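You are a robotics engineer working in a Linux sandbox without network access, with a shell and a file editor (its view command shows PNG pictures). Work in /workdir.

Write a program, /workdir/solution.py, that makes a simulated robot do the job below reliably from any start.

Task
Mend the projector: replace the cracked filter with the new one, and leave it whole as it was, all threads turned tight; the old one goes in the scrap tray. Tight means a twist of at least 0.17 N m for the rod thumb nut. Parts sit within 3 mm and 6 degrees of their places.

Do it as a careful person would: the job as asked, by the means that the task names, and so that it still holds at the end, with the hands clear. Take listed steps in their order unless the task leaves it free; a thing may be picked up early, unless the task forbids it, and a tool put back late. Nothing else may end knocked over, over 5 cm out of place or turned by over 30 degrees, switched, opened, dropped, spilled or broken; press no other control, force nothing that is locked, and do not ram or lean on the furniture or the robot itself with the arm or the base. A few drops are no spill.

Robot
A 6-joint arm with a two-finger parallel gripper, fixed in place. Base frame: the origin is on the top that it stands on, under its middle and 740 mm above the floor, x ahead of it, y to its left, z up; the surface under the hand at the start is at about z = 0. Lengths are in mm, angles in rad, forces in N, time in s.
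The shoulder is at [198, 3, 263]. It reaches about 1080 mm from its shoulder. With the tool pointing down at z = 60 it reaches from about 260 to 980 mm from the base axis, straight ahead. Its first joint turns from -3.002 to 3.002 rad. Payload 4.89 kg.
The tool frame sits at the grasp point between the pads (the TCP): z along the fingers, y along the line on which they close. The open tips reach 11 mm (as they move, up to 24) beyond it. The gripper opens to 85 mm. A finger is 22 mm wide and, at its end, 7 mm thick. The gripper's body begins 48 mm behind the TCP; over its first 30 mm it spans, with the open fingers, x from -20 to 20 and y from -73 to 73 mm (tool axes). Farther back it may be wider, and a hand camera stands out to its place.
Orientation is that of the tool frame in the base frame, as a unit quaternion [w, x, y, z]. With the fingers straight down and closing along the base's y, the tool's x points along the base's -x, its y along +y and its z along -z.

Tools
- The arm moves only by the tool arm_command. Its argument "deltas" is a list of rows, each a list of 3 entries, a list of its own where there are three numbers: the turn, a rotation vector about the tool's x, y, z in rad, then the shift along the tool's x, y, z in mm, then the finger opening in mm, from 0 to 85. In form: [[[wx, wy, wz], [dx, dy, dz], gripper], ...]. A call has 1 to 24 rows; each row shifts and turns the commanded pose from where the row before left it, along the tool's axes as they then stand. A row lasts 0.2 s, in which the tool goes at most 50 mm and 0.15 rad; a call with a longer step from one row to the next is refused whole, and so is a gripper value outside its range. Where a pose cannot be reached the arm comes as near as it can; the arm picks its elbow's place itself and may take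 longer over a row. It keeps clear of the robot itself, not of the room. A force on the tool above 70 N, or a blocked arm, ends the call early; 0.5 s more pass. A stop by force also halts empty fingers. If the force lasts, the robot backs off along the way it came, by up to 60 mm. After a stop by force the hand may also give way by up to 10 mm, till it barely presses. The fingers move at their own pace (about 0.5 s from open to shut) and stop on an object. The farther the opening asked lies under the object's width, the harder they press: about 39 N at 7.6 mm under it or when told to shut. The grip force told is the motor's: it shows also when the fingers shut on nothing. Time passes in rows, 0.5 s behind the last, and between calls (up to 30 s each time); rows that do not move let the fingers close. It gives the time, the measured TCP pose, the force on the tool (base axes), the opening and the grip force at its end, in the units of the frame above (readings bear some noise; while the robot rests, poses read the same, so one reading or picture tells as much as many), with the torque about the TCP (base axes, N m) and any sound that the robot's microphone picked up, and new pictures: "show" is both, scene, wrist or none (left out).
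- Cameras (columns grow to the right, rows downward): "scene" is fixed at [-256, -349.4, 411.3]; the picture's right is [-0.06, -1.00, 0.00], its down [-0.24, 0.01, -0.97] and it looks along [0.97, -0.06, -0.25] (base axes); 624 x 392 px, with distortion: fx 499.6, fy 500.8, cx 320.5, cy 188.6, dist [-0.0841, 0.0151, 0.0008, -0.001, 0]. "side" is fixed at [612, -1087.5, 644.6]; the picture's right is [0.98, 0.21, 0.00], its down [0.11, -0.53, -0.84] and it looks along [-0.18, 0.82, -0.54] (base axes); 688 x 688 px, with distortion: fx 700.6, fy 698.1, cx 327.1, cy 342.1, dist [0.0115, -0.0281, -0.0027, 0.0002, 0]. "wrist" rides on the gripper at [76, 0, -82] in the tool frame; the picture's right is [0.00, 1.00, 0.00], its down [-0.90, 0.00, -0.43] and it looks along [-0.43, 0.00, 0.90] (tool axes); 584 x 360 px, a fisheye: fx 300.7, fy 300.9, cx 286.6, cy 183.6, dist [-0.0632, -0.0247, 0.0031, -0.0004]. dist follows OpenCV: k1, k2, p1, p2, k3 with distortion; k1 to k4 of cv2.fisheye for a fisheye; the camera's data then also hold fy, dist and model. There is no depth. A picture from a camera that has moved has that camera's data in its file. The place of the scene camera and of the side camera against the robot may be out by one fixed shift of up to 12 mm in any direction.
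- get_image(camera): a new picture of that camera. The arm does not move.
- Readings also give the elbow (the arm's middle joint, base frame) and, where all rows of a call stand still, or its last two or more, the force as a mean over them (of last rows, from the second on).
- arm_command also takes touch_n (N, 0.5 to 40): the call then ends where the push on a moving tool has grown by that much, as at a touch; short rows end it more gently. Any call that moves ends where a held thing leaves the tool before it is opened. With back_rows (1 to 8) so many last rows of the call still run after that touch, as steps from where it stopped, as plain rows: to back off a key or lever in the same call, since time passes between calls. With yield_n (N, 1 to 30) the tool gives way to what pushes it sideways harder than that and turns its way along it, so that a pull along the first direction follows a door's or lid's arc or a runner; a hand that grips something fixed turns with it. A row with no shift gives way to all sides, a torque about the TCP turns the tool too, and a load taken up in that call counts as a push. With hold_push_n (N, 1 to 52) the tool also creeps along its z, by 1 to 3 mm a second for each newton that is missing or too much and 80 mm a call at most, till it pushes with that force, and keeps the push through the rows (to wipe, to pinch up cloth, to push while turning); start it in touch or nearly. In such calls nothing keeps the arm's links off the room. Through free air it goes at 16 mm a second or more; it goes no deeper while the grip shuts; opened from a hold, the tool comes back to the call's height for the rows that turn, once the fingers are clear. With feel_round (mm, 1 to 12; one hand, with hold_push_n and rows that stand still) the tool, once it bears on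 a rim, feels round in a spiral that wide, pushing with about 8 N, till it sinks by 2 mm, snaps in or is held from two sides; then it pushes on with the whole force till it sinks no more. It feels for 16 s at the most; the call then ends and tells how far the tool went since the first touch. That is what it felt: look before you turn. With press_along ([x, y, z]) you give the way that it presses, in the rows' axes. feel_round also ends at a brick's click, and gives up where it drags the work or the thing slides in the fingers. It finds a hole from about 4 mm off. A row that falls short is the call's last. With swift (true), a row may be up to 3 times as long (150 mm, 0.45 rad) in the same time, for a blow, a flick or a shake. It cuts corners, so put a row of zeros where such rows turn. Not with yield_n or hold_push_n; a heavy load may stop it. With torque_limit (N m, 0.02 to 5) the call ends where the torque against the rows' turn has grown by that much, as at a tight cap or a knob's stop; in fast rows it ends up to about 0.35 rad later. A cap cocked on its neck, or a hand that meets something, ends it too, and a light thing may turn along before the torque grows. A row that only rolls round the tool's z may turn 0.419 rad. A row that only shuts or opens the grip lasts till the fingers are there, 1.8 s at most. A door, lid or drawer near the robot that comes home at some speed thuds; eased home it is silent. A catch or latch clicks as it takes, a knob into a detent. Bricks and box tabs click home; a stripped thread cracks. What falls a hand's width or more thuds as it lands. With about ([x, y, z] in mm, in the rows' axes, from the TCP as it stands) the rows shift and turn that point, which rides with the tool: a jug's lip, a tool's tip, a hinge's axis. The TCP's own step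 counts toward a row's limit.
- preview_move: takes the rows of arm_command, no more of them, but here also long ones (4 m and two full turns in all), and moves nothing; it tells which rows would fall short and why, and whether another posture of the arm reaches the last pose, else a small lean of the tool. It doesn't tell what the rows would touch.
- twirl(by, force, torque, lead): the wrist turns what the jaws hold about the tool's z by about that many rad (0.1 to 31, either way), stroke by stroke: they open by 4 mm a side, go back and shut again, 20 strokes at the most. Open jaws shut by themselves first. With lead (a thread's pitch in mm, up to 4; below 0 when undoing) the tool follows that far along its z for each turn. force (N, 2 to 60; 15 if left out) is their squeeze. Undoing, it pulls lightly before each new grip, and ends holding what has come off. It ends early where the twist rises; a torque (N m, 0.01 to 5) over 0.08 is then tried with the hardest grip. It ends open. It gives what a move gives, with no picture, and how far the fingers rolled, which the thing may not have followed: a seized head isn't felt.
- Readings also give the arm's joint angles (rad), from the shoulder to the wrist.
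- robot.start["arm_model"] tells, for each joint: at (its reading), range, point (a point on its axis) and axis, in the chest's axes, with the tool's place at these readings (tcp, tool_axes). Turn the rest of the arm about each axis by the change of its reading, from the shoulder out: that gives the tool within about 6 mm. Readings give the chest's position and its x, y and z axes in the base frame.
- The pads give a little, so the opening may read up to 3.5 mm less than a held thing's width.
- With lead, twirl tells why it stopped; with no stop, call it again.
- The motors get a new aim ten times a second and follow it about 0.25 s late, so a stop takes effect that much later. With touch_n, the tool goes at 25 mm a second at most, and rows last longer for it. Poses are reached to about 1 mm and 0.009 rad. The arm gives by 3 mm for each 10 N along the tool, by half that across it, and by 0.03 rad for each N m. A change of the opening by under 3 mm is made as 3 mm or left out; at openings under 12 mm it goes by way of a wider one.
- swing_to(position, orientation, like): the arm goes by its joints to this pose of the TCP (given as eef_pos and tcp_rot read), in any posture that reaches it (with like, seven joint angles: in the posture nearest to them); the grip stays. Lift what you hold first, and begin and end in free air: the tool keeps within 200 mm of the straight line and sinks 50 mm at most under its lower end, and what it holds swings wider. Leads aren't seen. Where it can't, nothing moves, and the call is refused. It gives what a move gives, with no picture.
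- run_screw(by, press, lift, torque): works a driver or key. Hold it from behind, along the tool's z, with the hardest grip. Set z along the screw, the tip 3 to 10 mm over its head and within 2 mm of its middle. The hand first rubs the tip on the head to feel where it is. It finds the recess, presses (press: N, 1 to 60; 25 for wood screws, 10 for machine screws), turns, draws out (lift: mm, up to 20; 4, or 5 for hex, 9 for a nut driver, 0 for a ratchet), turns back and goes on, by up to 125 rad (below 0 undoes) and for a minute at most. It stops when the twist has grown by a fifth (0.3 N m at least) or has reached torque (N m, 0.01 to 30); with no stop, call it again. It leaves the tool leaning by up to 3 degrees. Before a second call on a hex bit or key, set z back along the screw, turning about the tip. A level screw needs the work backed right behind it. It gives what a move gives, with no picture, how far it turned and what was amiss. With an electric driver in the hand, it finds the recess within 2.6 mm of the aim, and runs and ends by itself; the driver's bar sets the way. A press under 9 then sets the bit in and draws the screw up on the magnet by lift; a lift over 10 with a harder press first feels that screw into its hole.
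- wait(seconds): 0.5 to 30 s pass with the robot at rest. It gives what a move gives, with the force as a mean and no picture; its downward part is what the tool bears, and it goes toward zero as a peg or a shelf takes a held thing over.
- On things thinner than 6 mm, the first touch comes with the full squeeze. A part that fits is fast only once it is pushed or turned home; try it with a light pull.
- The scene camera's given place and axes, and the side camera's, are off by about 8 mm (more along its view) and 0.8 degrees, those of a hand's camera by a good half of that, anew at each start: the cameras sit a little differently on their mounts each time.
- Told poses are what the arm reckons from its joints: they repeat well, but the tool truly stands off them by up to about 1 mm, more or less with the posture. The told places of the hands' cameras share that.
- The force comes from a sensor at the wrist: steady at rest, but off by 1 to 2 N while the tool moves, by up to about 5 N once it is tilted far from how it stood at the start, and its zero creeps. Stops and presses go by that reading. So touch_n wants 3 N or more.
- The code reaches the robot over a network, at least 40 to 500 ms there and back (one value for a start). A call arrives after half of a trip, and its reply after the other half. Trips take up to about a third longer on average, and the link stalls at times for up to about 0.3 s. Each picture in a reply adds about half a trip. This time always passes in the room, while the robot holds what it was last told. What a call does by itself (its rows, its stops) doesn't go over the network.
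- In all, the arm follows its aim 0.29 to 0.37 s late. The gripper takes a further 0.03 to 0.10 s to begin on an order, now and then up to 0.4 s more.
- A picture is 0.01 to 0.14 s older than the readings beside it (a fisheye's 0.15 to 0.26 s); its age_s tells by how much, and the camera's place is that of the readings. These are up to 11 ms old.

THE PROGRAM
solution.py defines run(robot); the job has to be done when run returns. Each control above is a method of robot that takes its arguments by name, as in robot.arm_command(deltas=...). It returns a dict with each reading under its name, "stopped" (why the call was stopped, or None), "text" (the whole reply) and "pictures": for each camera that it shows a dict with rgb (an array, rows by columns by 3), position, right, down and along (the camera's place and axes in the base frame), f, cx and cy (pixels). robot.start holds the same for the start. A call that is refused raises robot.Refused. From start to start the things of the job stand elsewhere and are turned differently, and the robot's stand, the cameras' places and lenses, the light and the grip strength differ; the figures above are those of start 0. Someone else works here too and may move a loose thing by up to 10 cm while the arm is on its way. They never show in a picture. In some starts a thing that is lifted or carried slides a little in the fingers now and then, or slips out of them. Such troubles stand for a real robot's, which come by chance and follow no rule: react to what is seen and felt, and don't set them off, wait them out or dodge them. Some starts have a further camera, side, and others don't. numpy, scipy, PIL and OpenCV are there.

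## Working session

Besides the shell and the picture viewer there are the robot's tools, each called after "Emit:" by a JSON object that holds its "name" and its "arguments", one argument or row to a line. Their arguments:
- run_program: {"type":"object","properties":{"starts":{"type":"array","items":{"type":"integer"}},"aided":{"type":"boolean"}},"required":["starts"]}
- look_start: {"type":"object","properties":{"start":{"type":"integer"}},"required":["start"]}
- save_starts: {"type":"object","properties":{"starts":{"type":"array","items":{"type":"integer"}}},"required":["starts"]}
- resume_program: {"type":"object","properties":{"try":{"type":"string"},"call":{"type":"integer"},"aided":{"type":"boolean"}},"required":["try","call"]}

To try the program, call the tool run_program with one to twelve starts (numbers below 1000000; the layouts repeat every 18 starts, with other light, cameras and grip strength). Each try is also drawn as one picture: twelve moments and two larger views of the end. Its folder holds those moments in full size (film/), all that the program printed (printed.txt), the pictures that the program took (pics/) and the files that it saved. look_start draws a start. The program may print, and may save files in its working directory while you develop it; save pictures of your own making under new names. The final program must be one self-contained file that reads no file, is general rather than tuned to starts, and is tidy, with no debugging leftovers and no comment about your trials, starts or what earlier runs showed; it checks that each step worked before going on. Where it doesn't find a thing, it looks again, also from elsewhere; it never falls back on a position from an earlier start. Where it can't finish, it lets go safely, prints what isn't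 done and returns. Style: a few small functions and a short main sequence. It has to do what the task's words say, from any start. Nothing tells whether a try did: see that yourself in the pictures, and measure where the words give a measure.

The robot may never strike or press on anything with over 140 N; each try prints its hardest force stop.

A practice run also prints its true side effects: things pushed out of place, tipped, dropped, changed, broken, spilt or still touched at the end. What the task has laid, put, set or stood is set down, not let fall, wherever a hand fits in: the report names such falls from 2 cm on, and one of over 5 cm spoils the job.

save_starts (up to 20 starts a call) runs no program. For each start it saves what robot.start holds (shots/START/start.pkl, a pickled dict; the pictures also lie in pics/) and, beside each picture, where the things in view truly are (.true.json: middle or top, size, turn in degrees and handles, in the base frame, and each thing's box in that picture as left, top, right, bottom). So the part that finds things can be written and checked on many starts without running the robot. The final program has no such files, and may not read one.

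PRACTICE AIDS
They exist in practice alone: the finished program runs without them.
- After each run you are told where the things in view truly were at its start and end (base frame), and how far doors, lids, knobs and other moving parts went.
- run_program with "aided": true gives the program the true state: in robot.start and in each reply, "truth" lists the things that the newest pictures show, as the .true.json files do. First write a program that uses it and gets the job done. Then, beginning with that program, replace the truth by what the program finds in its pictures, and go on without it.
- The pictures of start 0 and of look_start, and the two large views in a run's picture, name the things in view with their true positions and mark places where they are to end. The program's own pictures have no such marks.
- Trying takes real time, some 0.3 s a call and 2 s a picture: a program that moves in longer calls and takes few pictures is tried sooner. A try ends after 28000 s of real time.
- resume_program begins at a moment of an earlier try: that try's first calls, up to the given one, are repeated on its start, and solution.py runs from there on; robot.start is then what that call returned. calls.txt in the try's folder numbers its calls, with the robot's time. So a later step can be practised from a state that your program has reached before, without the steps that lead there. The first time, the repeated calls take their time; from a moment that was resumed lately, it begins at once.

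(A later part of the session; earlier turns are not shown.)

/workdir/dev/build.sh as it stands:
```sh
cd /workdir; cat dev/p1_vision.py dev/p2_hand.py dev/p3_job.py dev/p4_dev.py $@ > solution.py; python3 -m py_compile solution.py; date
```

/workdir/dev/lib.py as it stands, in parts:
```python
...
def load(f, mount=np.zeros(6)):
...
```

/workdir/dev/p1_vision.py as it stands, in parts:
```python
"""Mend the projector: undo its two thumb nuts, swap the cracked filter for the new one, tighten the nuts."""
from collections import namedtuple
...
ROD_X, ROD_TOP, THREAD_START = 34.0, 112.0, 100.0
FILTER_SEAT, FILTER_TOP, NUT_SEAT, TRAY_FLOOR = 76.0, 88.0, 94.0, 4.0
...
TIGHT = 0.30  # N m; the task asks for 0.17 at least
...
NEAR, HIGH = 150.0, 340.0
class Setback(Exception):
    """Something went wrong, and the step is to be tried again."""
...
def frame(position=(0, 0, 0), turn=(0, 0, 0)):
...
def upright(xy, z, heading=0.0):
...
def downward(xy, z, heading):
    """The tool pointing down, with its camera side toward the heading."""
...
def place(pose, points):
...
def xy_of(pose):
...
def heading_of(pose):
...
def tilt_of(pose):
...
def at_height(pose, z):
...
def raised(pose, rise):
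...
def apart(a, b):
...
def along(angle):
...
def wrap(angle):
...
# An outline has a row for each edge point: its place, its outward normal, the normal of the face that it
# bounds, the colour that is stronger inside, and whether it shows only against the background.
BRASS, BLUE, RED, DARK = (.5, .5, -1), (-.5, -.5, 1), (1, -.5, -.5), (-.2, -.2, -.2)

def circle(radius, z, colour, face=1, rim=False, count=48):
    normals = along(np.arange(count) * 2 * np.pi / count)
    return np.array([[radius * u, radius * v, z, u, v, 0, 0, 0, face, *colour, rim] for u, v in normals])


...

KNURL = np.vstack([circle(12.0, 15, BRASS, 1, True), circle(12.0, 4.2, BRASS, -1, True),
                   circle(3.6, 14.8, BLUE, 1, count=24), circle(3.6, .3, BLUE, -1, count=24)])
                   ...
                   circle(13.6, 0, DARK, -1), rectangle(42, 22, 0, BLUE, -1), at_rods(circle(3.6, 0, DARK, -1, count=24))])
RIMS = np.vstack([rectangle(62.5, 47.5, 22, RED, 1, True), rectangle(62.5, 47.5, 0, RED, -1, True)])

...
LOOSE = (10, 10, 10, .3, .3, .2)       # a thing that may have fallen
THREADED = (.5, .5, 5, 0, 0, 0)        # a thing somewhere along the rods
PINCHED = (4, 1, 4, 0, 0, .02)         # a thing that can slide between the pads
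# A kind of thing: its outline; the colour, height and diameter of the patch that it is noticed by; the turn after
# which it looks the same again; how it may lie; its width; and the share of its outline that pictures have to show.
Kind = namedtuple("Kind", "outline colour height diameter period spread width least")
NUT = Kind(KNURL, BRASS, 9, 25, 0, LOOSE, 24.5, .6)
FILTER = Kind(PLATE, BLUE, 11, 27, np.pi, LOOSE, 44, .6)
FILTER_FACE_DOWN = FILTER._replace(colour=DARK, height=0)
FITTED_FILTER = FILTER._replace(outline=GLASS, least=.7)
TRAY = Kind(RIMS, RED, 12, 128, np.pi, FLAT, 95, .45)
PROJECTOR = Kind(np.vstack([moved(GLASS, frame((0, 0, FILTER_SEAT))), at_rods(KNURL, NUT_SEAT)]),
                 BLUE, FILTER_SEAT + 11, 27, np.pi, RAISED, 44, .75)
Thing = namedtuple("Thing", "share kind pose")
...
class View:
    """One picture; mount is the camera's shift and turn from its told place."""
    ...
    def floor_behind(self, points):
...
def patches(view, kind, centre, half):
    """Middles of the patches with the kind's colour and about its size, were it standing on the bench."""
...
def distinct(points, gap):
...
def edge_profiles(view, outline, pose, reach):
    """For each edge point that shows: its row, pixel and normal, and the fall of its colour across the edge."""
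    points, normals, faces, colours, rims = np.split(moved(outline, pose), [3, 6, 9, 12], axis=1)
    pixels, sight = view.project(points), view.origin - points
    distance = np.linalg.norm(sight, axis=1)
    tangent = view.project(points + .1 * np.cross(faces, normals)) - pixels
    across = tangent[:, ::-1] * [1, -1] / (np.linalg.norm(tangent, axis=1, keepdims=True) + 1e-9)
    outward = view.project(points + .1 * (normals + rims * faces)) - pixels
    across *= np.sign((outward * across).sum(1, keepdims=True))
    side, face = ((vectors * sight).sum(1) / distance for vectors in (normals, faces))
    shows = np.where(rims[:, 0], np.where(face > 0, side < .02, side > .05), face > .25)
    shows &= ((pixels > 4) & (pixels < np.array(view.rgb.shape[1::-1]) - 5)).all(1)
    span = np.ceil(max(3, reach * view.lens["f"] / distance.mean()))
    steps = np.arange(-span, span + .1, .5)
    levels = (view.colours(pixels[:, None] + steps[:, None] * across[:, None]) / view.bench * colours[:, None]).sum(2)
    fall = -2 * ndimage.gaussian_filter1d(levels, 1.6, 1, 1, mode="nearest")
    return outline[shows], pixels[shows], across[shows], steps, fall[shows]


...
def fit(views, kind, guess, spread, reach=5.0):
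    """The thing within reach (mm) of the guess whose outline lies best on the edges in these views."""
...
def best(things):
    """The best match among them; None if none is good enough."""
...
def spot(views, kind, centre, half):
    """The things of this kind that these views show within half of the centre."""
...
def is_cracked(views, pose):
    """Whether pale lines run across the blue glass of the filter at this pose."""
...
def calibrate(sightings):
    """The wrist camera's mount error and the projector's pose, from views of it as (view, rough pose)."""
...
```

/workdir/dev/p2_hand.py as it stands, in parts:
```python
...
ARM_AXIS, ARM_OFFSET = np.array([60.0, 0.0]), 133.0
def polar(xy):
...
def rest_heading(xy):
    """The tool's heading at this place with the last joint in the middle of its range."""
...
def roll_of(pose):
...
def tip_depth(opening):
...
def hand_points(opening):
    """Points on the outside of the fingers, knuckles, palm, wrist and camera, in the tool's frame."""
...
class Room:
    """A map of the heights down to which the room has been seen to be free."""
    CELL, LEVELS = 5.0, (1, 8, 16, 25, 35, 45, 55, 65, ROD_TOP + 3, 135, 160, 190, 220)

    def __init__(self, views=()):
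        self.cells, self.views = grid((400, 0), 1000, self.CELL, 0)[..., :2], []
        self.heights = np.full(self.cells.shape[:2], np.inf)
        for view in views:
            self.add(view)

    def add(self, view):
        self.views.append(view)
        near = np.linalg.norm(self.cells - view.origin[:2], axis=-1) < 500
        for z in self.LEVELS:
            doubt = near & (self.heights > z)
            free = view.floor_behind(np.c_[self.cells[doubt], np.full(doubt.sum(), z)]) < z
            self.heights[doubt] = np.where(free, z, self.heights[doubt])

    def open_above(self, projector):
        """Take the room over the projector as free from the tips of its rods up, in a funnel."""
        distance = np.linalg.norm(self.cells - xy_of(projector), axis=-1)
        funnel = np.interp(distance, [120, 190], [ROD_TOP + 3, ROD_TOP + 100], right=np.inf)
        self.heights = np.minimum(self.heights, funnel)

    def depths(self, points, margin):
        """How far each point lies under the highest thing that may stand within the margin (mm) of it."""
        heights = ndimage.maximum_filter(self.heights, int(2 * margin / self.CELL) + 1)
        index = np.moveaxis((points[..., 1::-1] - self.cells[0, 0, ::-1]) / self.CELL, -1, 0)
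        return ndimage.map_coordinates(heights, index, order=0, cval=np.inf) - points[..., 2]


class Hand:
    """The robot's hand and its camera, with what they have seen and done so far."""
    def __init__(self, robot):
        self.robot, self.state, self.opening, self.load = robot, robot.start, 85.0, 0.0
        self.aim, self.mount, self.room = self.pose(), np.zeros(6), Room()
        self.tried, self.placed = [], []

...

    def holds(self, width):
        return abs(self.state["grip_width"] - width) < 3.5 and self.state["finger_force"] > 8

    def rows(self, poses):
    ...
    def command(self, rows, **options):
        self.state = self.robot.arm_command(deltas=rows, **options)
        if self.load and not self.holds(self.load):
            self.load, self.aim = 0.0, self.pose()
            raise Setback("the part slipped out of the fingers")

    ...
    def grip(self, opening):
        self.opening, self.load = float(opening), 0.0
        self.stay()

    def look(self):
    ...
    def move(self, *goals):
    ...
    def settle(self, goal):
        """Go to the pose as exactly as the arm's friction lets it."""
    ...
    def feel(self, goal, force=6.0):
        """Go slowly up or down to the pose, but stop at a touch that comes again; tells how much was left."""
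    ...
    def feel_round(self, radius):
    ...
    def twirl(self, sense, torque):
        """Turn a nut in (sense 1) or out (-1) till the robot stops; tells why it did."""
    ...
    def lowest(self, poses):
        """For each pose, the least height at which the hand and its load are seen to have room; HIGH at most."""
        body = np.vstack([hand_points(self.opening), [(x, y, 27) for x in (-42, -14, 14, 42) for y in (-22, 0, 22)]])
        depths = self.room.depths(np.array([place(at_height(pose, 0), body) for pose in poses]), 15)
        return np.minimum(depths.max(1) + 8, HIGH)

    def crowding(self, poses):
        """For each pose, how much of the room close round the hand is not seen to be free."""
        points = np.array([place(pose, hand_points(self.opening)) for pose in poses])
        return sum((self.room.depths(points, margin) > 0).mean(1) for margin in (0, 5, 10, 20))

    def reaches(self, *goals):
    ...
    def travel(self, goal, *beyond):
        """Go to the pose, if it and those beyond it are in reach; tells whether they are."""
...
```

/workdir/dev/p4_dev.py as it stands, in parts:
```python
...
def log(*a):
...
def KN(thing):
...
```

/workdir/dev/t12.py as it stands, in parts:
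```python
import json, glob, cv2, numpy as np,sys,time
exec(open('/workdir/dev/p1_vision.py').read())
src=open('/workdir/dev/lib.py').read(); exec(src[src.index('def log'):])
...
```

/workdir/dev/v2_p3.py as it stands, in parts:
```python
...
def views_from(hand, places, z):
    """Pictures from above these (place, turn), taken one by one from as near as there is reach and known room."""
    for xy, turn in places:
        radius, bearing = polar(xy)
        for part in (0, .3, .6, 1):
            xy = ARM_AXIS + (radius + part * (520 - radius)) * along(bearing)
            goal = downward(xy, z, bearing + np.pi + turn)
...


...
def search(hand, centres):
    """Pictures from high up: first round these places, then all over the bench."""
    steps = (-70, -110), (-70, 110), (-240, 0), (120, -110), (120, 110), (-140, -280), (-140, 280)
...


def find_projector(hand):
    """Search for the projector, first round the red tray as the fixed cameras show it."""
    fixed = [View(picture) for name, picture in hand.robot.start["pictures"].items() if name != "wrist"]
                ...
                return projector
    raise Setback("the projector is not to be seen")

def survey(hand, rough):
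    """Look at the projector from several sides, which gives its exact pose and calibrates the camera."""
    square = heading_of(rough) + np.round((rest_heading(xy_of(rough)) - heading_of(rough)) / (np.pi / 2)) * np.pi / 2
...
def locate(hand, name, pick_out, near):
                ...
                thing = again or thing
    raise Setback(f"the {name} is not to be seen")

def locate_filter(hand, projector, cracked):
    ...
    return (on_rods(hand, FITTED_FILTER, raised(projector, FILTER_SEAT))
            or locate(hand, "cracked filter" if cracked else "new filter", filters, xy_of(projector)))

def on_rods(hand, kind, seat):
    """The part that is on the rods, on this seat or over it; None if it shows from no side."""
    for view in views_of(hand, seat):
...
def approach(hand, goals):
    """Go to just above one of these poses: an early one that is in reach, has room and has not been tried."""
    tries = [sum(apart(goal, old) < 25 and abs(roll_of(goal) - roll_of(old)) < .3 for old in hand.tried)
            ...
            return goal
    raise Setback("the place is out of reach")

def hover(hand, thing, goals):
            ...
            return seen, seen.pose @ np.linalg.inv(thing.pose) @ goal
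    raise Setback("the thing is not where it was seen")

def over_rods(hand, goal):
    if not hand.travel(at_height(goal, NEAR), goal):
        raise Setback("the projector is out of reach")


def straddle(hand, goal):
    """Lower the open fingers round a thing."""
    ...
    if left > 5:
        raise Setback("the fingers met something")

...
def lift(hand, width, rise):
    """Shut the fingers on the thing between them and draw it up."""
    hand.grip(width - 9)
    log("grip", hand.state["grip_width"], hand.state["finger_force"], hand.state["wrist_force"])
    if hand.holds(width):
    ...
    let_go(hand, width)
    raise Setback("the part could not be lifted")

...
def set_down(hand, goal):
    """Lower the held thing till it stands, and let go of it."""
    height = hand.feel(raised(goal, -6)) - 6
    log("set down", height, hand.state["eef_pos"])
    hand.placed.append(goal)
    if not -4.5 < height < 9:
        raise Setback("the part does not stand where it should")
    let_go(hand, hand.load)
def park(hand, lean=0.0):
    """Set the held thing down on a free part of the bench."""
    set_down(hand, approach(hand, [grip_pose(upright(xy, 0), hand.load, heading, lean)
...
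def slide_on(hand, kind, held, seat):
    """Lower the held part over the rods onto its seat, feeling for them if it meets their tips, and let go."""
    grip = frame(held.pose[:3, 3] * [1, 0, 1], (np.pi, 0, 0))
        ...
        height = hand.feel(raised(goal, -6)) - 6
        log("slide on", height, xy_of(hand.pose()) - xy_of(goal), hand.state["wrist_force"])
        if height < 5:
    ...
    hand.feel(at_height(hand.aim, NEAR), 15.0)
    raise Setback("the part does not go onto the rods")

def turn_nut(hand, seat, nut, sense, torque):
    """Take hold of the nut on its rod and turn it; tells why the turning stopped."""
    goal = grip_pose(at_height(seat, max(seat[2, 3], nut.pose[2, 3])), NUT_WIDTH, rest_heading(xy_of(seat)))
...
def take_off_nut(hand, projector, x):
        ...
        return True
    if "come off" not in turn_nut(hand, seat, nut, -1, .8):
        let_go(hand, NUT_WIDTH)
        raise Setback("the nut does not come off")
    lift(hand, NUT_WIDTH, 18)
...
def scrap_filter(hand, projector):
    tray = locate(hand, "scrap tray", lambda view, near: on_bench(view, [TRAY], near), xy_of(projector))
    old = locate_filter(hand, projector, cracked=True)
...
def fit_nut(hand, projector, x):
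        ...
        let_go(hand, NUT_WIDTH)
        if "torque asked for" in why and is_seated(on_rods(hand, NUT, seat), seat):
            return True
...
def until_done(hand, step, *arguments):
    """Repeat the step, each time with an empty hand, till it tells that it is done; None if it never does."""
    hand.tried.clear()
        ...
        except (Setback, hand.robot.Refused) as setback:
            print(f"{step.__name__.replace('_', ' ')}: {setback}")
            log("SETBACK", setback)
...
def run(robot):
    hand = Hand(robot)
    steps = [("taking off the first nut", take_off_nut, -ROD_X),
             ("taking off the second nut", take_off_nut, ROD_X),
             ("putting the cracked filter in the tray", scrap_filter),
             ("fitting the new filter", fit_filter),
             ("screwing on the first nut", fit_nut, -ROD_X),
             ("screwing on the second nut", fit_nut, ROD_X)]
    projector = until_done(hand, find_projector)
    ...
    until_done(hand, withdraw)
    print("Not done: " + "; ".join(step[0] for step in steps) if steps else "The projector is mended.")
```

View /tmp/m.png

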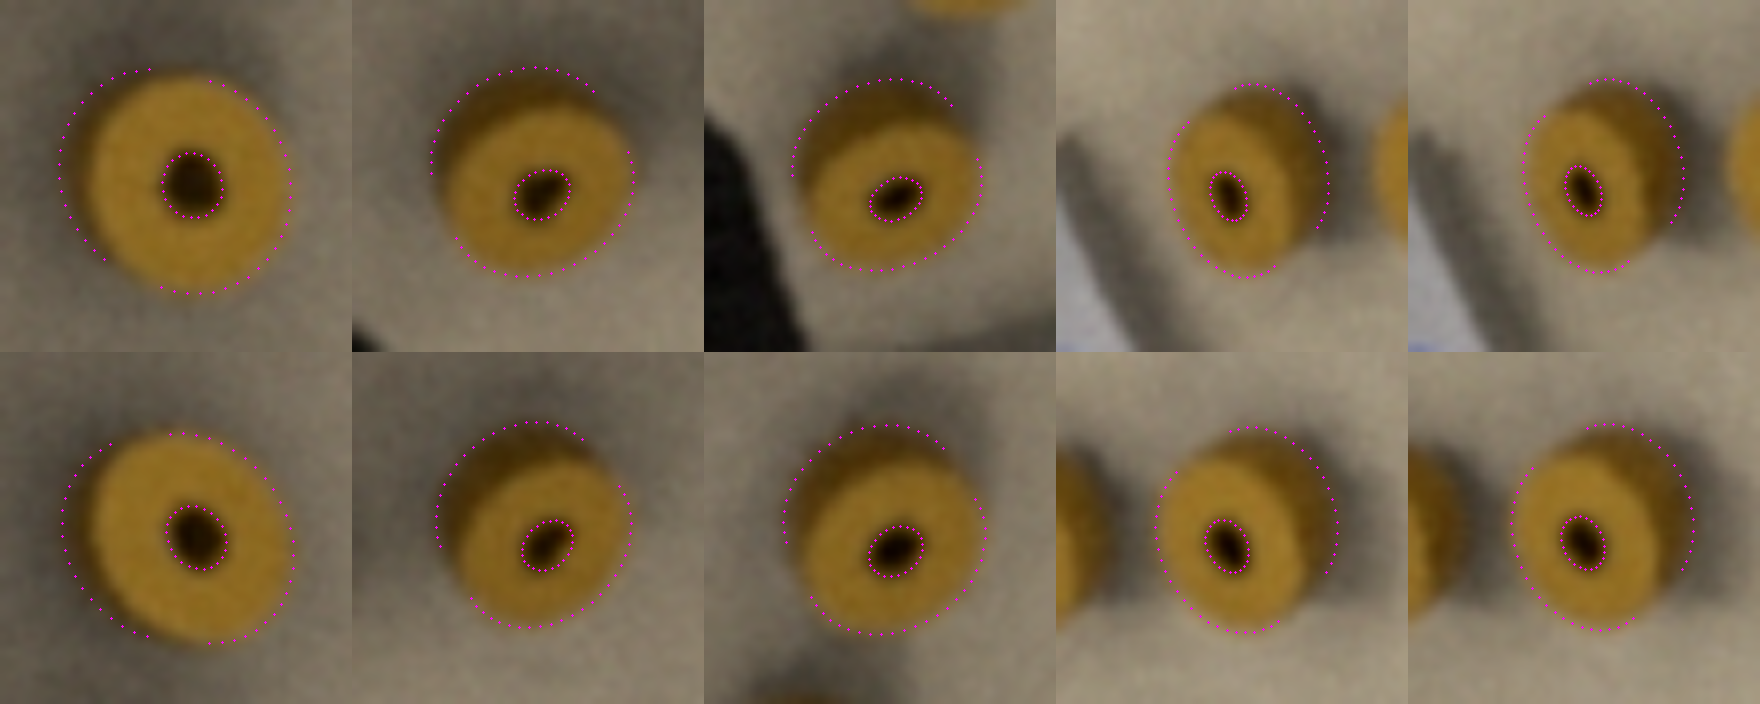

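```bash
cd /workdir; python3 - <<'E'
s=open('dev/p1_vision.py').read()
s=s.replace('''# bounds, the colour that is stronger inside, and whether it shows only against the background.''','''# bounds, the colour that is stronger inside and, for a rim that shows only against the background, the slant
# from which it shows beyond the wall.''')
s=s.replace('rim=False','rim=0.0').replace('BRASS, 1, True)','BRASS, 1, .25)').replace('BRASS, -1, True)','BRASS, -1, .25)').replace('RED, 1, True)','RED, 1, .02)').replace('RED, -1, True)','RED, -1, .02)')
s=s.replace('normals + rims * faces','normals + np.sign(rims) * faces').replace('side > .05), face','side > rims[:, 0]), face')
s=s.replace("NUT = Kind(KNURL, BRASS, 9, 25, 0, LOOSE, 24.5, .6)","NUT = Kind(KNURL, BRASS, 9, 25, 0, LOOSE, 24.5, .65)")
open('dev/p1_vision.py','w').write(s)

s=open('dev/p2_hand.py').read()
s=s.replace('''    CELL, LEVELS = 5.0, (1, 8, 16, 25, 35, 45, 55, 65, ROD_TOP + 3, 135, 160, 190, 220)
''','''    CELL, LEVELS, TALLEST = 5.0, (1, 8, 16, 25, 35, 45, 55, 65, ROD_TOP + 3, 135, 160, 190, 220), 285
''')
s=s.replace('''            self.heights[doubt] = np.where(free, z, self.heights[doubt])
''','''            self.heights[doubt] = np.where(free, z, self.heights[doubt])
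        # No wall can stand between the arm and the places where the bench has been seen.
        seen = (self.heights < 5) | (polar(self.cells)[0] < 100)
        hull = cv2.fillConvexPoly(np.zeros(seen.shape, np.uint8), cv2.convexHull(np.argwhere(seen)[:, ::-1].copy()), 1)
        self.heights[(hull > 0) & (self.heights > self.TALLEST)] = self.TALLEST
''')
a=s.index('    def open_above'); b=s.index('    def depths')
s=s[:a]+'''    def add_projector(self, pose):
        """Mark its rods, and take the room over it as free, in a funnel."""
        x, y = np.moveaxis((self.cells - xy_of(pose)) @ pose[:2, :2], -1, 0)
        self.heights = np.minimum(self.heights, np.interp(np.hypot(x, y), [100, 190], [FILTER_TOP, 210], right=np.inf))
        self.heights[np.hypot(abs(x) - ROD_X, y) < 14] = ROD_TOP + 3

    def index(self, points):
        return np.moveaxis((points[..., 1::-1] - self.cells[0, 0, ::-1]) / self.CELL, -1, 0)

'''+s[b:]
s=s.replace('''        index = np.moveaxis((points[..., 1::-1] - self.cells[0, 0, ::-1]) / self.CELL, -1, 0)
        return ndimage.map_coordinates(heights, index, order=0, cval=np.inf) - points[..., 2]
''','''        return ndimage.map_coordinates(heights, self.index(points), order=0, cval=np.inf) - points[..., 2]

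    def free_spots(self, start, taken):
        """Some places in easy reach, with bare bench round them and on the way there from start; the best first."""
        room = np.min([ndimage.distance_transform_edt(self.heights < 5) * self.CELL]
                      + [np.linalg.norm(self.cells - xy, axis=-1) for xy in taken], 0)
        way = self.index(start + np.multiply.outer(np.linspace(0, 1, 16), self.cells - start))
        cramped = np.maximum(1 - ndimage.map_coordinates(room, way, order=0) / 45, 0).mean(0)
        radius, bearing = polar(self.cells)
        score = (np.minimum(room, 90) - (.15 + .5 * cramped) * np.linalg.norm(self.cells - start, axis=-1)
                 - .5 * np.maximum(abs(radius - 570) - 170, 0) - 300 * np.maximum(abs(bearing) - 1.6, 0))
        order = np.argsort(np.where(room > 25, -score, np.inf).ravel())[:1500]
        return distinct(self.cells.reshape(-1, 2)[order], 60)[:6]
''')
s=s.replace("robot, robot.start, 85.0, 0.0","robot, robot.start, 85.0, None")
s=s.replace('''    def holds(self, width):
        return abs(self.state["grip_width"] - width) < 3.5 and self.state["finger_force"] > 8
''','''    def holds(self):
        return self.state["grip_width"] > self.opening + 4 and self.state["finger_force"] > 8

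    def points(self):
        """Points on the hand and its load, in the tool's frame."""
        if not self.load:
            return hand_points(self.opening)
        return np.vstack([hand_points(self.state["grip_width"]), place(self.load.pose, self.load.kind.outline[::3, :3])])
''')
s=s.replace('''        if self.load and not self.holds(self.load):
            self.load, self.aim = 0.0, self.pose()''','''        if self.load and not self.holds():
            self.load, self.aim = None, self.pose()''')
s=s.replace("float(opening), 0.0","float(opening), None")
a=s.index('        body = np.vstack([hand_points(self.opening), [(x'); b=s.index('    def crowding')
s=s[:a]+'''        depths = self.room.depths(np.array([place(at_height(pose, 0), self.points()) for pose in poses]), 15)
        return np.minimum(depths.max(1) + 10, HIGH)

'''+s[b:]
s=s.replace('''        points = np.array([place(pose, hand_points(self.opening)) for pose in poses])
        return sum((self.room.depths(points, margin) > 0).mean(1) for margin in (0, 5, 10, 20))''','''        points = np.array([place(pose, self.points()) for pose in poses])
        return sum((self.room.depths(points, margin) > 2).sum(1) for margin in (0, 5, 10, 20)) / 60''')
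open('dev/p2_hand.py','w').write(s)
E
cat > dev/p3_job.py <<'E'


# ---------------------------------------------------------------- finding things

def views_from(hand, places, z):
    """Pictures from above these (place, turn), taken one by one from as near as there is reach and known room."""
    hand.opening = 85.0
    for xy, turn in places:
        radius, bearing = polar(xy)
        for part in (0, .3, .6, 1):
            goal = downward(ARM_AXIS + (radius + part * (480 - radius)) * along(bearing), z, bearing + np.pi + turn)
            lowest = hand.lowest([goal])[0]
            if (lowest < HIGH or not hand.room.views) and hand.travel(at_height(goal, max(z, lowest))):
                yield hand.look()
                break


def views_of(hand, xy, z):
    return views_from(hand, [(xy, turn) for turn in (-1.2, 0, 1.2)], z)


def search(hand, centres):
    """Pictures from high up: first round these places, then all over the bench."""
    steps = (-70, -110), (-70, 110), (-240, 0), (120, -110), (120, 110), (-140, -280), (-140, 280)
    places = [place(upright(xy, 0, polar(xy)[1]), (*step, 0))[:2] for xy in centres for step in steps]
    places += [ARM_AXIS + radius * along(bearing) for radius in (350, 650) for bearing in np.arange(-2, 1.6, .5)]
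    return views_from(hand, [(xy, 0) for xy in places], HIGH + 40)


def find_projector(hand):
    """Search for the projector, first round the red tray as the fixed cameras show it."""
    fixed = [View(picture) for name, picture in hand.robot.start["pictures"].items() if name != "wrist"]
    for view in search(hand, [point[:2] for view in fixed for point in patches(view, TRAY, (400, -100), 850)][:1]):
        for rough in spot([view], PROJECTOR, view.origin, 480):
            if abs(rough.pose[2, 3]) < 30 and (projector := survey(hand, rough.pose)):
                return projector
    raise Setback("the projector is not to be seen")


def survey(hand, rough):
    """Look at the projector from several sides, which gives its exact pose and calibrates the camera."""
    square = heading_of(rough) + np.round((rest_heading(xy_of(rough)) - heading_of(rough)) / (np.pi / 2)) * np.pi / 2
    sightings = []
    for turn, back, side, z in ((0, 20, 0, 230), (-1, 15, 60, 160), (-1, 15, -60, 160), (0, 15, 60, 160),
                                (0, 15, -60, 160), (1, 15, 60, 160), (1, 15, -60, 160), (1, 20, 0, 150)):
        goal = downward(xy_of(rough), z, square + turn * np.pi / 2) @ frame((-back, side, 0))
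        if hand.reaches(goal):
            hand.move(goal)
            view = hand.look()
            sightings += [(view, thing.pose) for thing in spot([view], PROJECTOR, xy_of(rough), 50)]
    if len(sightings) < 5:
        return None
    hand.mount, pose, share = calibrate(sightings)
    log("cal", len(sightings), hand.mount[:3], hand.mount[3:] * 1e3, xy_of(pose), np.degrees(heading_of(pose)), share)
    hand.room = Room(View(view.lens, hand.mount) for view in hand.room.views)
    hand.room.add_projector(pose)
    return best([Thing(share, PROJECTOR, pose)])


def leads(hand, projector, kinds):
    """Places where such a thing may lie: patches amid the bench in old pictures, the projector, patches in new ones."""
    def amid_bench(views):
        for view, kind in ((view, kind) for view in views for kind in kinds):
            ring = np.c_[(abs(kind.outline[:, 0]).max() + 20) * along(np.arange(24) * np.pi / 12), np.zeros(24)]
            yield from (point[:2] for point in patches(view, kind, view.origin, 450)
                        if np.isfinite(view.floor_behind(point + ring)).mean() > .35)

    return chain(amid_bench(hand.room.views[:-30:-1]), [xy_of(projector)], amid_bench(search(hand, [xy_of(projector)])))


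def lies_loose(thing, projector):
    """Whether the thing is low on the bench or on top of the projector: not part of it, nor printed on the leaflet."""
    points = place(np.linalg.inv(projector) @ thing.pose, thing.kind.outline[:, :3])
    x, y, z = abs(points.mean(0))
    if x < 50 and y < 30:
        return z > FILTER_SEAT and np.hypot(x - ROD_X, y) > 8
    return points[:, 2].min() < 28


def locate(hand, projector, name, kinds, wanted=lambda views, thing: True):
    """Follow the leads, with a close look from three sides, till one of them is the loose thing that is wanted."""
    checked = []
    for xy in leads(hand, projector, kinds):
        if all(np.linalg.norm(xy - other) > 40 for other in checked):
            checked.append(xy)
            views = list(views_of(hand, xy, 100))
            for thing in (thing for kind in kinds if views for thing in spot(views, kind, xy, 2 * kind.width + 40)):
                log("seen", name, KN(thing), thing.pose[:3, 3], np.degrees([tilt_of(thing.pose), heading_of(thing.pose)]), thing.share, "lead", xy)
                if lies_loose(thing, projector) and wanted(views, thing):
                    return thing
    raise Setback(f"the {name} is not to be seen")


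def locate_filter(hand, projector, cracked):
    """The filter that is on the rods, else the loose one; one that is not face up may be either."""
    return (on_rods(hand, FITTED_FILTER, raised(projector, FILTER_SEAT))
            or locate(hand, projector, "cracked filter" if cracked else "new filter", [FILTER, FILTER_FACE_DOWN],
                      lambda views, thing: tilt_of(thing.pose) > 1 or is_cracked(views, thing.pose) == cracked))


def on_rods(hand, kind, seat):
    """The part that is on the rods, on this seat or over it; None if it shows from no side."""
    for view in views_of(hand, xy_of(seat), NEAR + 25):
        things = [fit([view], kind, at_height(seat, z), THREADED) for z in np.arange(seat[2, 3], ROD_TOP + 1, 6)]
        log("on rods", KN(things[0]), [(t.share, (t.pose - seat)[:3, 3]) for t in [max(things, key=lambda t: t.share)]])
        things = [thing for thing in things if seat[2, 3] - 7 < thing.pose[2, 3] < ROD_TOP + 4]
        if thing := best(thing for thing in things if apart(thing.pose, seat) < 3):
            return thing
    return None


def is_seated(thing, seat):
    return thing is not None and abs(thing.pose[2, 3] - seat[2, 3]) < 2


def is_askew(thing):
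    return tilt_of(thing.pose) > (.1 if thing.kind.period else .35)


# ---------------------------------------------------------------- handling

def grip_pose(thing, heading, lean=0.0, shift=0.0):
    """The tool's pose for holding the thing across its width, with the fingertips just above what it lies on."""
    x, y, z = place(thing.pose, (shift, 0, 8))
    sag = thing.kind.width / 2 * abs(thing.pose[2, 1]) * (thing.kind.period > 0)
    bottom = z - 8 if not is_askew(thing) else max(place(thing.pose, thing.kind.outline[:, :3])[:, 2].min(), 0)
    tips = downward((x, y), max(z - 6 - sag, bottom + 2 + 7 * abs(np.sin(lean))), heading)
    return tips @ frame(turn=(0, lean, 0)) @ frame((4 * np.sign(lean), 0, -tip_depth(thing.kind.width)))


def both_ways(xy, heading):
    """The heading and its opposite as far as the last joint has them in its range, the easier first."""
    rolls = wrap(heading - rest_heading(xy) + np.array([0, np.pi]))
    return [rest_heading(xy) + roll for roll in sorted(rolls, key=abs) if abs(roll) < 2.75]


def round_about(xy):
    """Headings for handling a round thing, the easier for the last joint first."""
    return rest_heading(xy) + .6 * np.array([0, 1, -1, 2, -2, 3, -3])


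def pitch(forward, up):
    """The lean of the hand that would bring an axis upright; half a turn counts as positive."""
    return wrap(np.arctan2(forward, up) - .6) + .6


def holds_on(thing):
    """The ways of gripping the thing; a toppled one is taken with the hand leaning, so that it can be turned up."""
    xy, (length, across, axis) = xy_of(thing.pose), thing.pose[:3, :3].T
    if thing.kind.period:
        length = length if abs(length[2]) < .7 else np.cross(across, (0, 0, 1))
        headings, shifts = both_ways(xy, np.arctan2(length[1], length[0])), (0, 20, -20) if is_askew(thing) else (0,)
    else:
        on_side = [heading + turn for turn in (0, .3, -.3) for heading in both_ways(xy, np.arctan2(axis[1], axis[0]))]
        headings, shifts = on_side if abs(axis[2]) < .9 else round_about(xy), (0,)
    leans = {heading: -.6 * np.fix(np.clip(pitch(axis[:2] @ along(heading), axis[2]), -1, 1)) for heading in headings}
    return [grip_pose(thing, heading, part * lean, shift)
            for shift in shifts for part in (1, .5, 0) for heading, lean in leans.items()]


def rest_pose(hand, xy, z, heading):
    """The tool's pose for setting its load down here, leaning so that the load is as upright as it can be."""
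    x, y, down = hand.load.pose[:3, 2]
    most = 1.3 if hand.load.kind.period else 1.0
    lean = np.clip([-y, pitch(x, -down) * (abs(y) < .8), 0], [-.5, -.6, 0], [.5, most, 0])
    pose = downward(xy, 0, heading) @ frame(turn=(0, lean[1], 0)) @ frame(turn=(lean[0], 0, 0))
    pose[:2, 3] -= place(pose @ hand.load.pose, (0, 0, 8))[:2] - xy
    return raised(pose, z - min(place(pose, hand.points())[:, 2].min(), (pose @ hand.load.pose)[2, 3]))


def approach(hand, goals):
    """Go to just above one of these poses: an early one that is in reach, has room and has not been tried."""
    tries = [sum(apart(goal, old) < 10 and abs(roll_of(goal) - roll_of(old)) < .2 for old in hand.tried)
             for goal in goals]
    costs = hand.crowding(goals) + .002 * np.arange(len(goals)) + .15 * np.array(tries)
    log("costs", costs[:14], costs.argmin(), costs.min())
    for goal in (goals[i] for i in np.argsort(costs)):
        hand.tried.append(goal)
        if hand.travel(raised(goal, 42), goal):
            return goal
    raise Setback("the place is out of reach")


def hover(hand, thing, goals):
    """Approach one of these poses at the thing, and see that it is still there."""
    goal = approach(hand, goals)
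    seen = fit([hand.look()], thing.kind, thing.pose, (1, 1, 1, .02, .02, .02), 1.5)
    log("hover", seen.share, (seen.pose - thing.pose)[:3, 3], goal[:3, 3], np.degrees([heading_of(goal), np.pi - tilt_of(goal)]))
    if seen.share < .8 * thing.kind.least:
        raise Setback("the thing is not where it was seen")
    return goal


def over_rods(hand, goal):
    if not hand.travel(at_height(goal, NEAR), goal):
        raise Setback("the projector is out of reach")


def straddle(hand, goal, short=5.0):
    """Lower the open fingers round a thing; they may end that much short of the goal."""
    hand.settle(at_height(goal, hand.aim[2, 3]))
    left = hand.feel(goal, 7.0)
    log("straddle", left, hand.pose()[:3, 3] - goal[:3, 3])
    if left > short:
        hand.move(raised(hand.aim, 42))
        raise Setback("the fingers met something")


def let_go(hand, width):
    hand.grip(width + 14)
    hand.move(raised(hand.aim, 42))


def lift(hand, thing, rise):
    """Shut the fingers on the thing between them and draw it up."""
    pose = thing.pose if is_askew(thing) else upright(xy_of(hand.aim), thing.pose[2, 3], heading_of(hand.aim))
    hand.grip(0 if is_askew(thing) else thing.kind.width - 9)
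    log("grip", hand.state["grip_width"], hand.state["finger_force"], hand.state["wrist_force"])
    if hand.holds() and 9 < hand.state["grip_width"] < thing.kind.width + 4:
        hand.load = thing._replace(pose=np.linalg.inv(hand.pose()) @ pose)
        if hand.feel(raised(hand.aim, rise), 15.0) < 3:
            return
    let_go(hand, thing.kind.width)
    raise Setback("the part could not be lifted")


def pick(hand, thing):
    """Pick the thing up and tell that it is held; one that lies askew is only set right on the bench."""
    hand.grip(thing.kind.width + 14)
    straddle(hand, hover(hand, thing, holds_on(thing)), 22 if is_askew(thing) else 7)
    lift(hand, thing, 42)
    if is_askew(thing):
        park(hand)
    return hand.load is not None


def set_down(hand, goal):
    """Lower the held thing till it stands, and let go of it."""
    height = hand.feel(raised(goal, -12)) - 12
    log("set down", height, hand.state["eef_pos"], np.degrees(np.pi - tilt_of(goal)))
    hand.placed.append(xy_of(goal))
    if not -11 < height < 16:
        raise Setback("the part does not stand where it should")
    let_go(hand, hand.state["grip_width"])


def park(hand):
    """Set the held thing down on a free part of the bench."""
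    spots = hand.room.free_spots(xy_of(hand.aim), hand.placed)
    set_down(hand, approach(hand, [rest_pose(hand, xy, 0, heading) for xy in spots for heading in round_about(xy)]))


def slide_on(hand, seat):
    """Lower the held part over the rods onto its seat, feeling for them if it meets their tips, and let go."""
    over_rods(hand, seat @ np.linalg.inv(hand.load.pose))
    seen = fit([hand.look()], hand.load.kind, hand.pose() @ hand.load.pose, PINCHED)
    log("in hand", (np.linalg.inv(hand.pose()) @ seen.pose)[:3, 3], np.degrees(wrap(heading_of(seen.pose) - heading_of(hand.pose()))), seen.share, "was", hand.load.pose[:3, 3])
    goal = seat @ (np.linalg.inv(seen.pose) @ hand.pose() if seen.share > .5 else np.linalg.inv(hand.load.pose))
    hand.settle(raised(goal, ROD_TOP - seat[2, 3] + 7))
    for radius in (4, 8, None):
        height = hand.feel(raised(goal, -8)) - 8
        log("slide on", height, xy_of(hand.pose()) - xy_of(goal), hand.state["wrist_force"])
        if height < 6:
            return let_go(hand, hand.load.kind.width)
        if radius:
            hand.feel_round(radius)
            goal[:2, 3] = xy_of(hand.aim)
    hand.feel(at_height(hand.aim, NEAR), 15.0)
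    raise Setback("the part does not go onto the rods")


def turn_nut(hand, seat, nut, sense, torque):
    """Take hold of the nut on its rod and turn it; tells why the turning stopped."""
    goal = grip_pose(nut._replace(pose=at_height(seat, max(seat[2, 3], nut.pose[2, 3]))), rest_heading(xy_of(seat)))
    hand.grip(NUT.width + 14)
    over_rods(hand, goal)
    straddle(hand, goal)
    return hand.twirl(sense, torque)


# ---------------------------------------------------------------- the steps of the job
# Each step first looks: it tells that it is done only if it sees so, and otherwise does what is missing.

def take_off_nut(hand, projector, x):
    seat = projector @ frame((x, 0, NUT_SEAT))
    nut = on_rods(hand, NUT, seat)
    if nut is None:
        return True
    if "come off" not in turn_nut(hand, seat, nut, -1, .8):
        let_go(hand, NUT.width)
        raise Setback("the nut does not come off")
    lift(hand, nut._replace(pose=at_height(seat, hand.aim[2, 3] - tip_depth(NUT.width) - 2)), 18)
    park(hand)
    return False


def scrap_filter(hand, projector):
    tray = locate(hand, projector, "scrap tray", [TRAY])
    old = locate_filter(hand, projector, cracked=True)
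    inside = (abs(place(np.linalg.inv(tray.pose) @ old.pose, FILTER.outline[:, :3])) < [62, 47, 26]).all()
    was_set_down = any(np.linalg.norm(xy_of(old.pose) - xy) < 10 for xy in hand.placed[-1:])
    if inside and (was_set_down or len(hand.tried) > 8):
        return True
    if pick(hand, old):
        xy = xy_of(tray.pose)
        goals = [rest_pose(hand, xy, TRAY_FLOOR, heading) for heading in both_ways(xy, heading_of(tray.pose))]
        set_down(hand, hover(hand, tray, goals))
    return False


def fit_filter(hand, projector):
    seat = upright(xy_of(projector), FILTER_SEAT, both_ways(xy_of(projector), heading_of(projector))[0])
    new = locate_filter(hand, projector, cracked=False)
    if new.kind is FITTED_FILTER and is_seated(new, seat):
        return True
    if pick(hand, new._replace(kind=FILTER) if new.kind is not FITTED_FILTER else new):
        slide_on(hand, seat)
    return False


def fit_nut(hand, projector, x):
    seat = projector @ frame((x, 0, NUT_SEAT))
    nut = on_rods(hand, NUT, seat)
    if nut is None:
        if pick(hand, locate(hand, projector, "nut", [NUT])):
            slide_on(hand, upright(xy_of(seat), THREAD_START, rest_heading(xy_of(seat))))
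        return False
    if nut.pose[2, 3] < THREAD_START + 4:
        why = turn_nut(hand, seat, nut, 1, TIGHT)
        let_go(hand, NUT.width)
        if "torque asked for" in why and is_seated(on_rods(hand, NUT, seat), seat):
            return True
    take_off_nut(hand, projector, x)
    return False


def withdraw(hand):
    return hand.travel(at_height(hand.aim, max(hand.aim[2, 3], 230)))


def until_done(hand, step, *arguments):
    """Repeat the step, each time with an empty hand, till it tells that it is done; None if it never does."""
    hand.tried.clear()
    for _ in range(14):
        try:
            if hand.load:
                park(hand)
            log("==", step.__name__, arguments[1:])
            if result := step(hand, *arguments):
                return result
        except (Setback, hand.robot.Refused) as setback:
            print(f"{step.__name__.replace('_', ' ')}: {setback}")
            log("SETBACK", setback)
    return None


def run(robot):
    hand = Hand(robot)
    steps = [("taking off the first nut", take_off_nut, -ROD_X),
             ("taking off the second nut", take_off_nut, ROD_X),
             ("putting the cracked filter in the tray", scrap_filter),
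             ("fitting the new filter", fit_filter),
             ("screwing on the first nut", fit_nut, -ROD_X),
             ("screwing on the second nut", fit_nut, ROD_X)]
    projector = until_done(hand, find_projector)
    while projector and steps and until_done(hand, steps[0][1], projector.pose, *steps[0][2:]):
        steps.pop(0)
    until_done(hand, withdraw)
    print("Not done: " + "; ".join(step[0] for step in steps) if steps else "The projector is mended.")
E
sed -i 's/    if pick(hand, new._replace(kind=FILTER) if new.kind is not FITTED_FILTER else new):/    if pick(hand, new):/' dev/p3_job.py
cat dev/e3.py; grep -m3 -A1 truth runs/0{08,09,10}_start5/trace.txt | cut -c1-400 | head
```

```text
def _t(s, near):
    ts = [t for t in s.get("truth", []) if "nut" in t["name"]]
    t = min(ts, key=lambda t: np.linalg.norm(np.array(t["centre"][:2]) - near), default={"centre": [*near, 0]})
    log("truth", t)
    return t


def _exp(robot):
    hand = Hand(robot)
    hand.opening = 15.5
    hand.mount = np.array([-3.67, -1.16, 5.26, .00278, .0053, -.00055])
    hand.rise(NEAR + 10)
    spot = np.array([170.0, -580.0])
    rest = rest_heading(spot)
    hand.move(downward(spot, NEAR + 10, rest))
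    hand.look()
    goal = grip_pose(upright(spot, 0), NUT_WIDTH, rest)
    hand.move(raised(goal, 15))
    hand.feel(raised(goal, -5))
    hand.grip(38)
    for state, h in (("up", 9.3), ("side", 12.25), ("down", 5.8), ("side", 12.25), ("up", 9.3)):
        hand.rise(90)
        hand.move(downward(spot, 170, rest))
        hand.look()
        t = _t(hand.state, spot)
        xy = np.array(t["centre"][:2])
        for turn, z, back in ((0, 70, 0), (1.3, 70, 0), (-1.3, 70, 0), (2.6, 70, 0), (0, 70, 45), (0.7, 120, -30)):
            hand.move(downward(xy, z, rest + turn) @ frame((-back, 0, 0)))
            hand.look()
        g = min(3.5, (h - 6.15) / .906)
        hold = frame((0, 0, g - 24.4))
        take = downward(xy, h, rest) @ frame(turn=(0, -.44, 0)) @ hold
        hand.move(raised(take, 45))
        log(state, "take", hand.feel(take, 6), hand.state["joint angles"])
        hand.grip(15.5)
        log(hand.state["grip_width"])
        hand.rise(70)
        hand.look()
        put = downward(spot, 9, rest) @ frame(turn=(0, 1.05, 0)) @ hold
        hand.move(raised(put, 50))
        log("put", hand.feel(raised(put, -3), 4) - 3, hand.state["joint angles"], hand.state["elbow"])
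        robot.get_image(camera="side") if "side" in robot.start["pictures"] else robot.get_image(camera="scene")
        hand.grip(38)
    hand.rise(90)
    hand.move(downward(spot, 170, rest))
    hand.look()
    t = _t(hand.state, spot)


def run(robot):
    _exp(_Spy(robot))
runs/008_start5/trace.txt:   truth [('new filter', [258.0, -285.0, 85.0], -90.0, 0), ('rod thumb nut', [148.0, -333.0, 8.0], -110.0, 0), ('rod thumb nut', [257.0, -318.0, 125.0], -92.0, 1), ('cracked filter', [210.0, -446.0, 13.0], -8.0, 0), ('scrap tray', None, -8.0, None), ('scrap tray', [209.0, -445.0, 11.0], -8.0, 0)]
runs/008_start5/trace.txt-2 arm_command {'deltas': (6, 15.5), 'touch_n': 5.0} {'stopped': "stopped in row 6: the force on the tool changed by as much as was asked; the commanded pose now lies on the row's line, as far along as the tool got", 'clock': 580.1, 'eef_pos': [257.6, -317.4, 125.1], 'tcp_rot': [0.004, 0.634, 0.773, -0.003], 'wrist_force': [-0.5, -3.7, -0.2], 'moment': [0.03, 0.08, 0.05], 
runs/008_start5/trace.txt:   truth [('new filter', [258.0, -285.0, 85.0], -90.0, 0), ('rod thumb nut', [148.0, -333.0, 8.0], -110.0, 0), ('rod thumb nut', [258.0, -319.0, 107.0], -92.0, 0), ('cracked filter', [210.0, -446.0, 13.0], -8.0, 0), ('scrap tray', None, -8.0, None), ('scrap tray', [209.0, -445.0, 11.0], -8.0, 0)]
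runs/008_start5/trace.txt-3 arm_command {'deltas': (3, 15.5)} {'stopped': None, 'clock': 581.4, 'eef_pos': [257.4, -316.2, 143.1], 'tcp_rot': [0.001, 0.634, 0.773, -0.001], 'wrist_force': [0.8, -0.5, -0.8], 'moment': [0.08, 0.1, 0.02], 'grip_width': 24.4, 'finger_force': 41.9}
runs/008_start5/trace.txt:   truth [('new filter', [258.0, -285.0, 85.0], -90.0, 0), ('rod thumb nut', [148.0, -333.0, 8.0], -110.0, 0), ('rod thumb nut', [258.0, -318.0, 125.0], -92.0, 0), ('cracked filter', [210.0, -446.0, 13.0], -8.0, 0), ('scrap tray', None, -8.0, None), ('scrap tray', [209.0, -445.0, 11.0], -8.0, 0)]
runs/008_start5/trace.txt-4 arm_command {'deltas': (1, 15.5), 'show': 'wrist'} {'stopped': None, 'clock': 582.3, 'eef_pos': [257.4, -316.3, 143.1], 'tcp_rot': [0.001, 0.634, 0.773, -0.001], 'wrist_force': [0.9, -0.6, -0.7], 'mean force': [0.83, -0.68, -0.8], 'moment': [0.09, 0.1, 0.02], 'grip_width': 24.4, 'finger_force': 41.6}
--
runs/009_start5/trace.txt:   truth [('new filter', [258.0, -285.0, 85.0], -90.0, 0), ('rod thumb nut', [148.0, -333.0, 8.0], -110.0, 0), ('rod thumb nut', [257.0, -318.0, 142.0], -92.0, 0), ('cracked filter', [210.0, -446.0, 13.0], -8.0, 0), ('scrap tray', None, -8.0, None), ('scrap tray', [209.0, -445.0, 11.0], -8.0, 0)]
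runs/009_start5/trace.txt-2 arm_command {'deltas': (7, 15.5)} {'stopped': None, 'clock': 580.3, 'eef_pos': [170.2, -579.8, 158.6], 'tcp_rot': [-0.001, 0.722, 0.692, 0.001], 'wrist_force': [0.5, -0.3, -0.7], 'moment': [0.04, 0.08, 0.02], 'grip_width': 24.4, 'finger_force': 41.9}
runs/009_start5/trace.txt:   truth [('new filter', [258.0, -285.0, 85.0], -90.0, 0), ('rod thumb nut', [148.0, -333.0, 8.0], -110.0, 0), ('rod thumb nut', [170.0, -581.0, 141.0], -106.0, 0), ('cracked filter', [210.0, -446.0, 13.0], -8.0, 0), ('scrap tray', None, -8.0, None), ('scrap tray', [209.0, -445.0, 11.0], -8.0, 0)]
```

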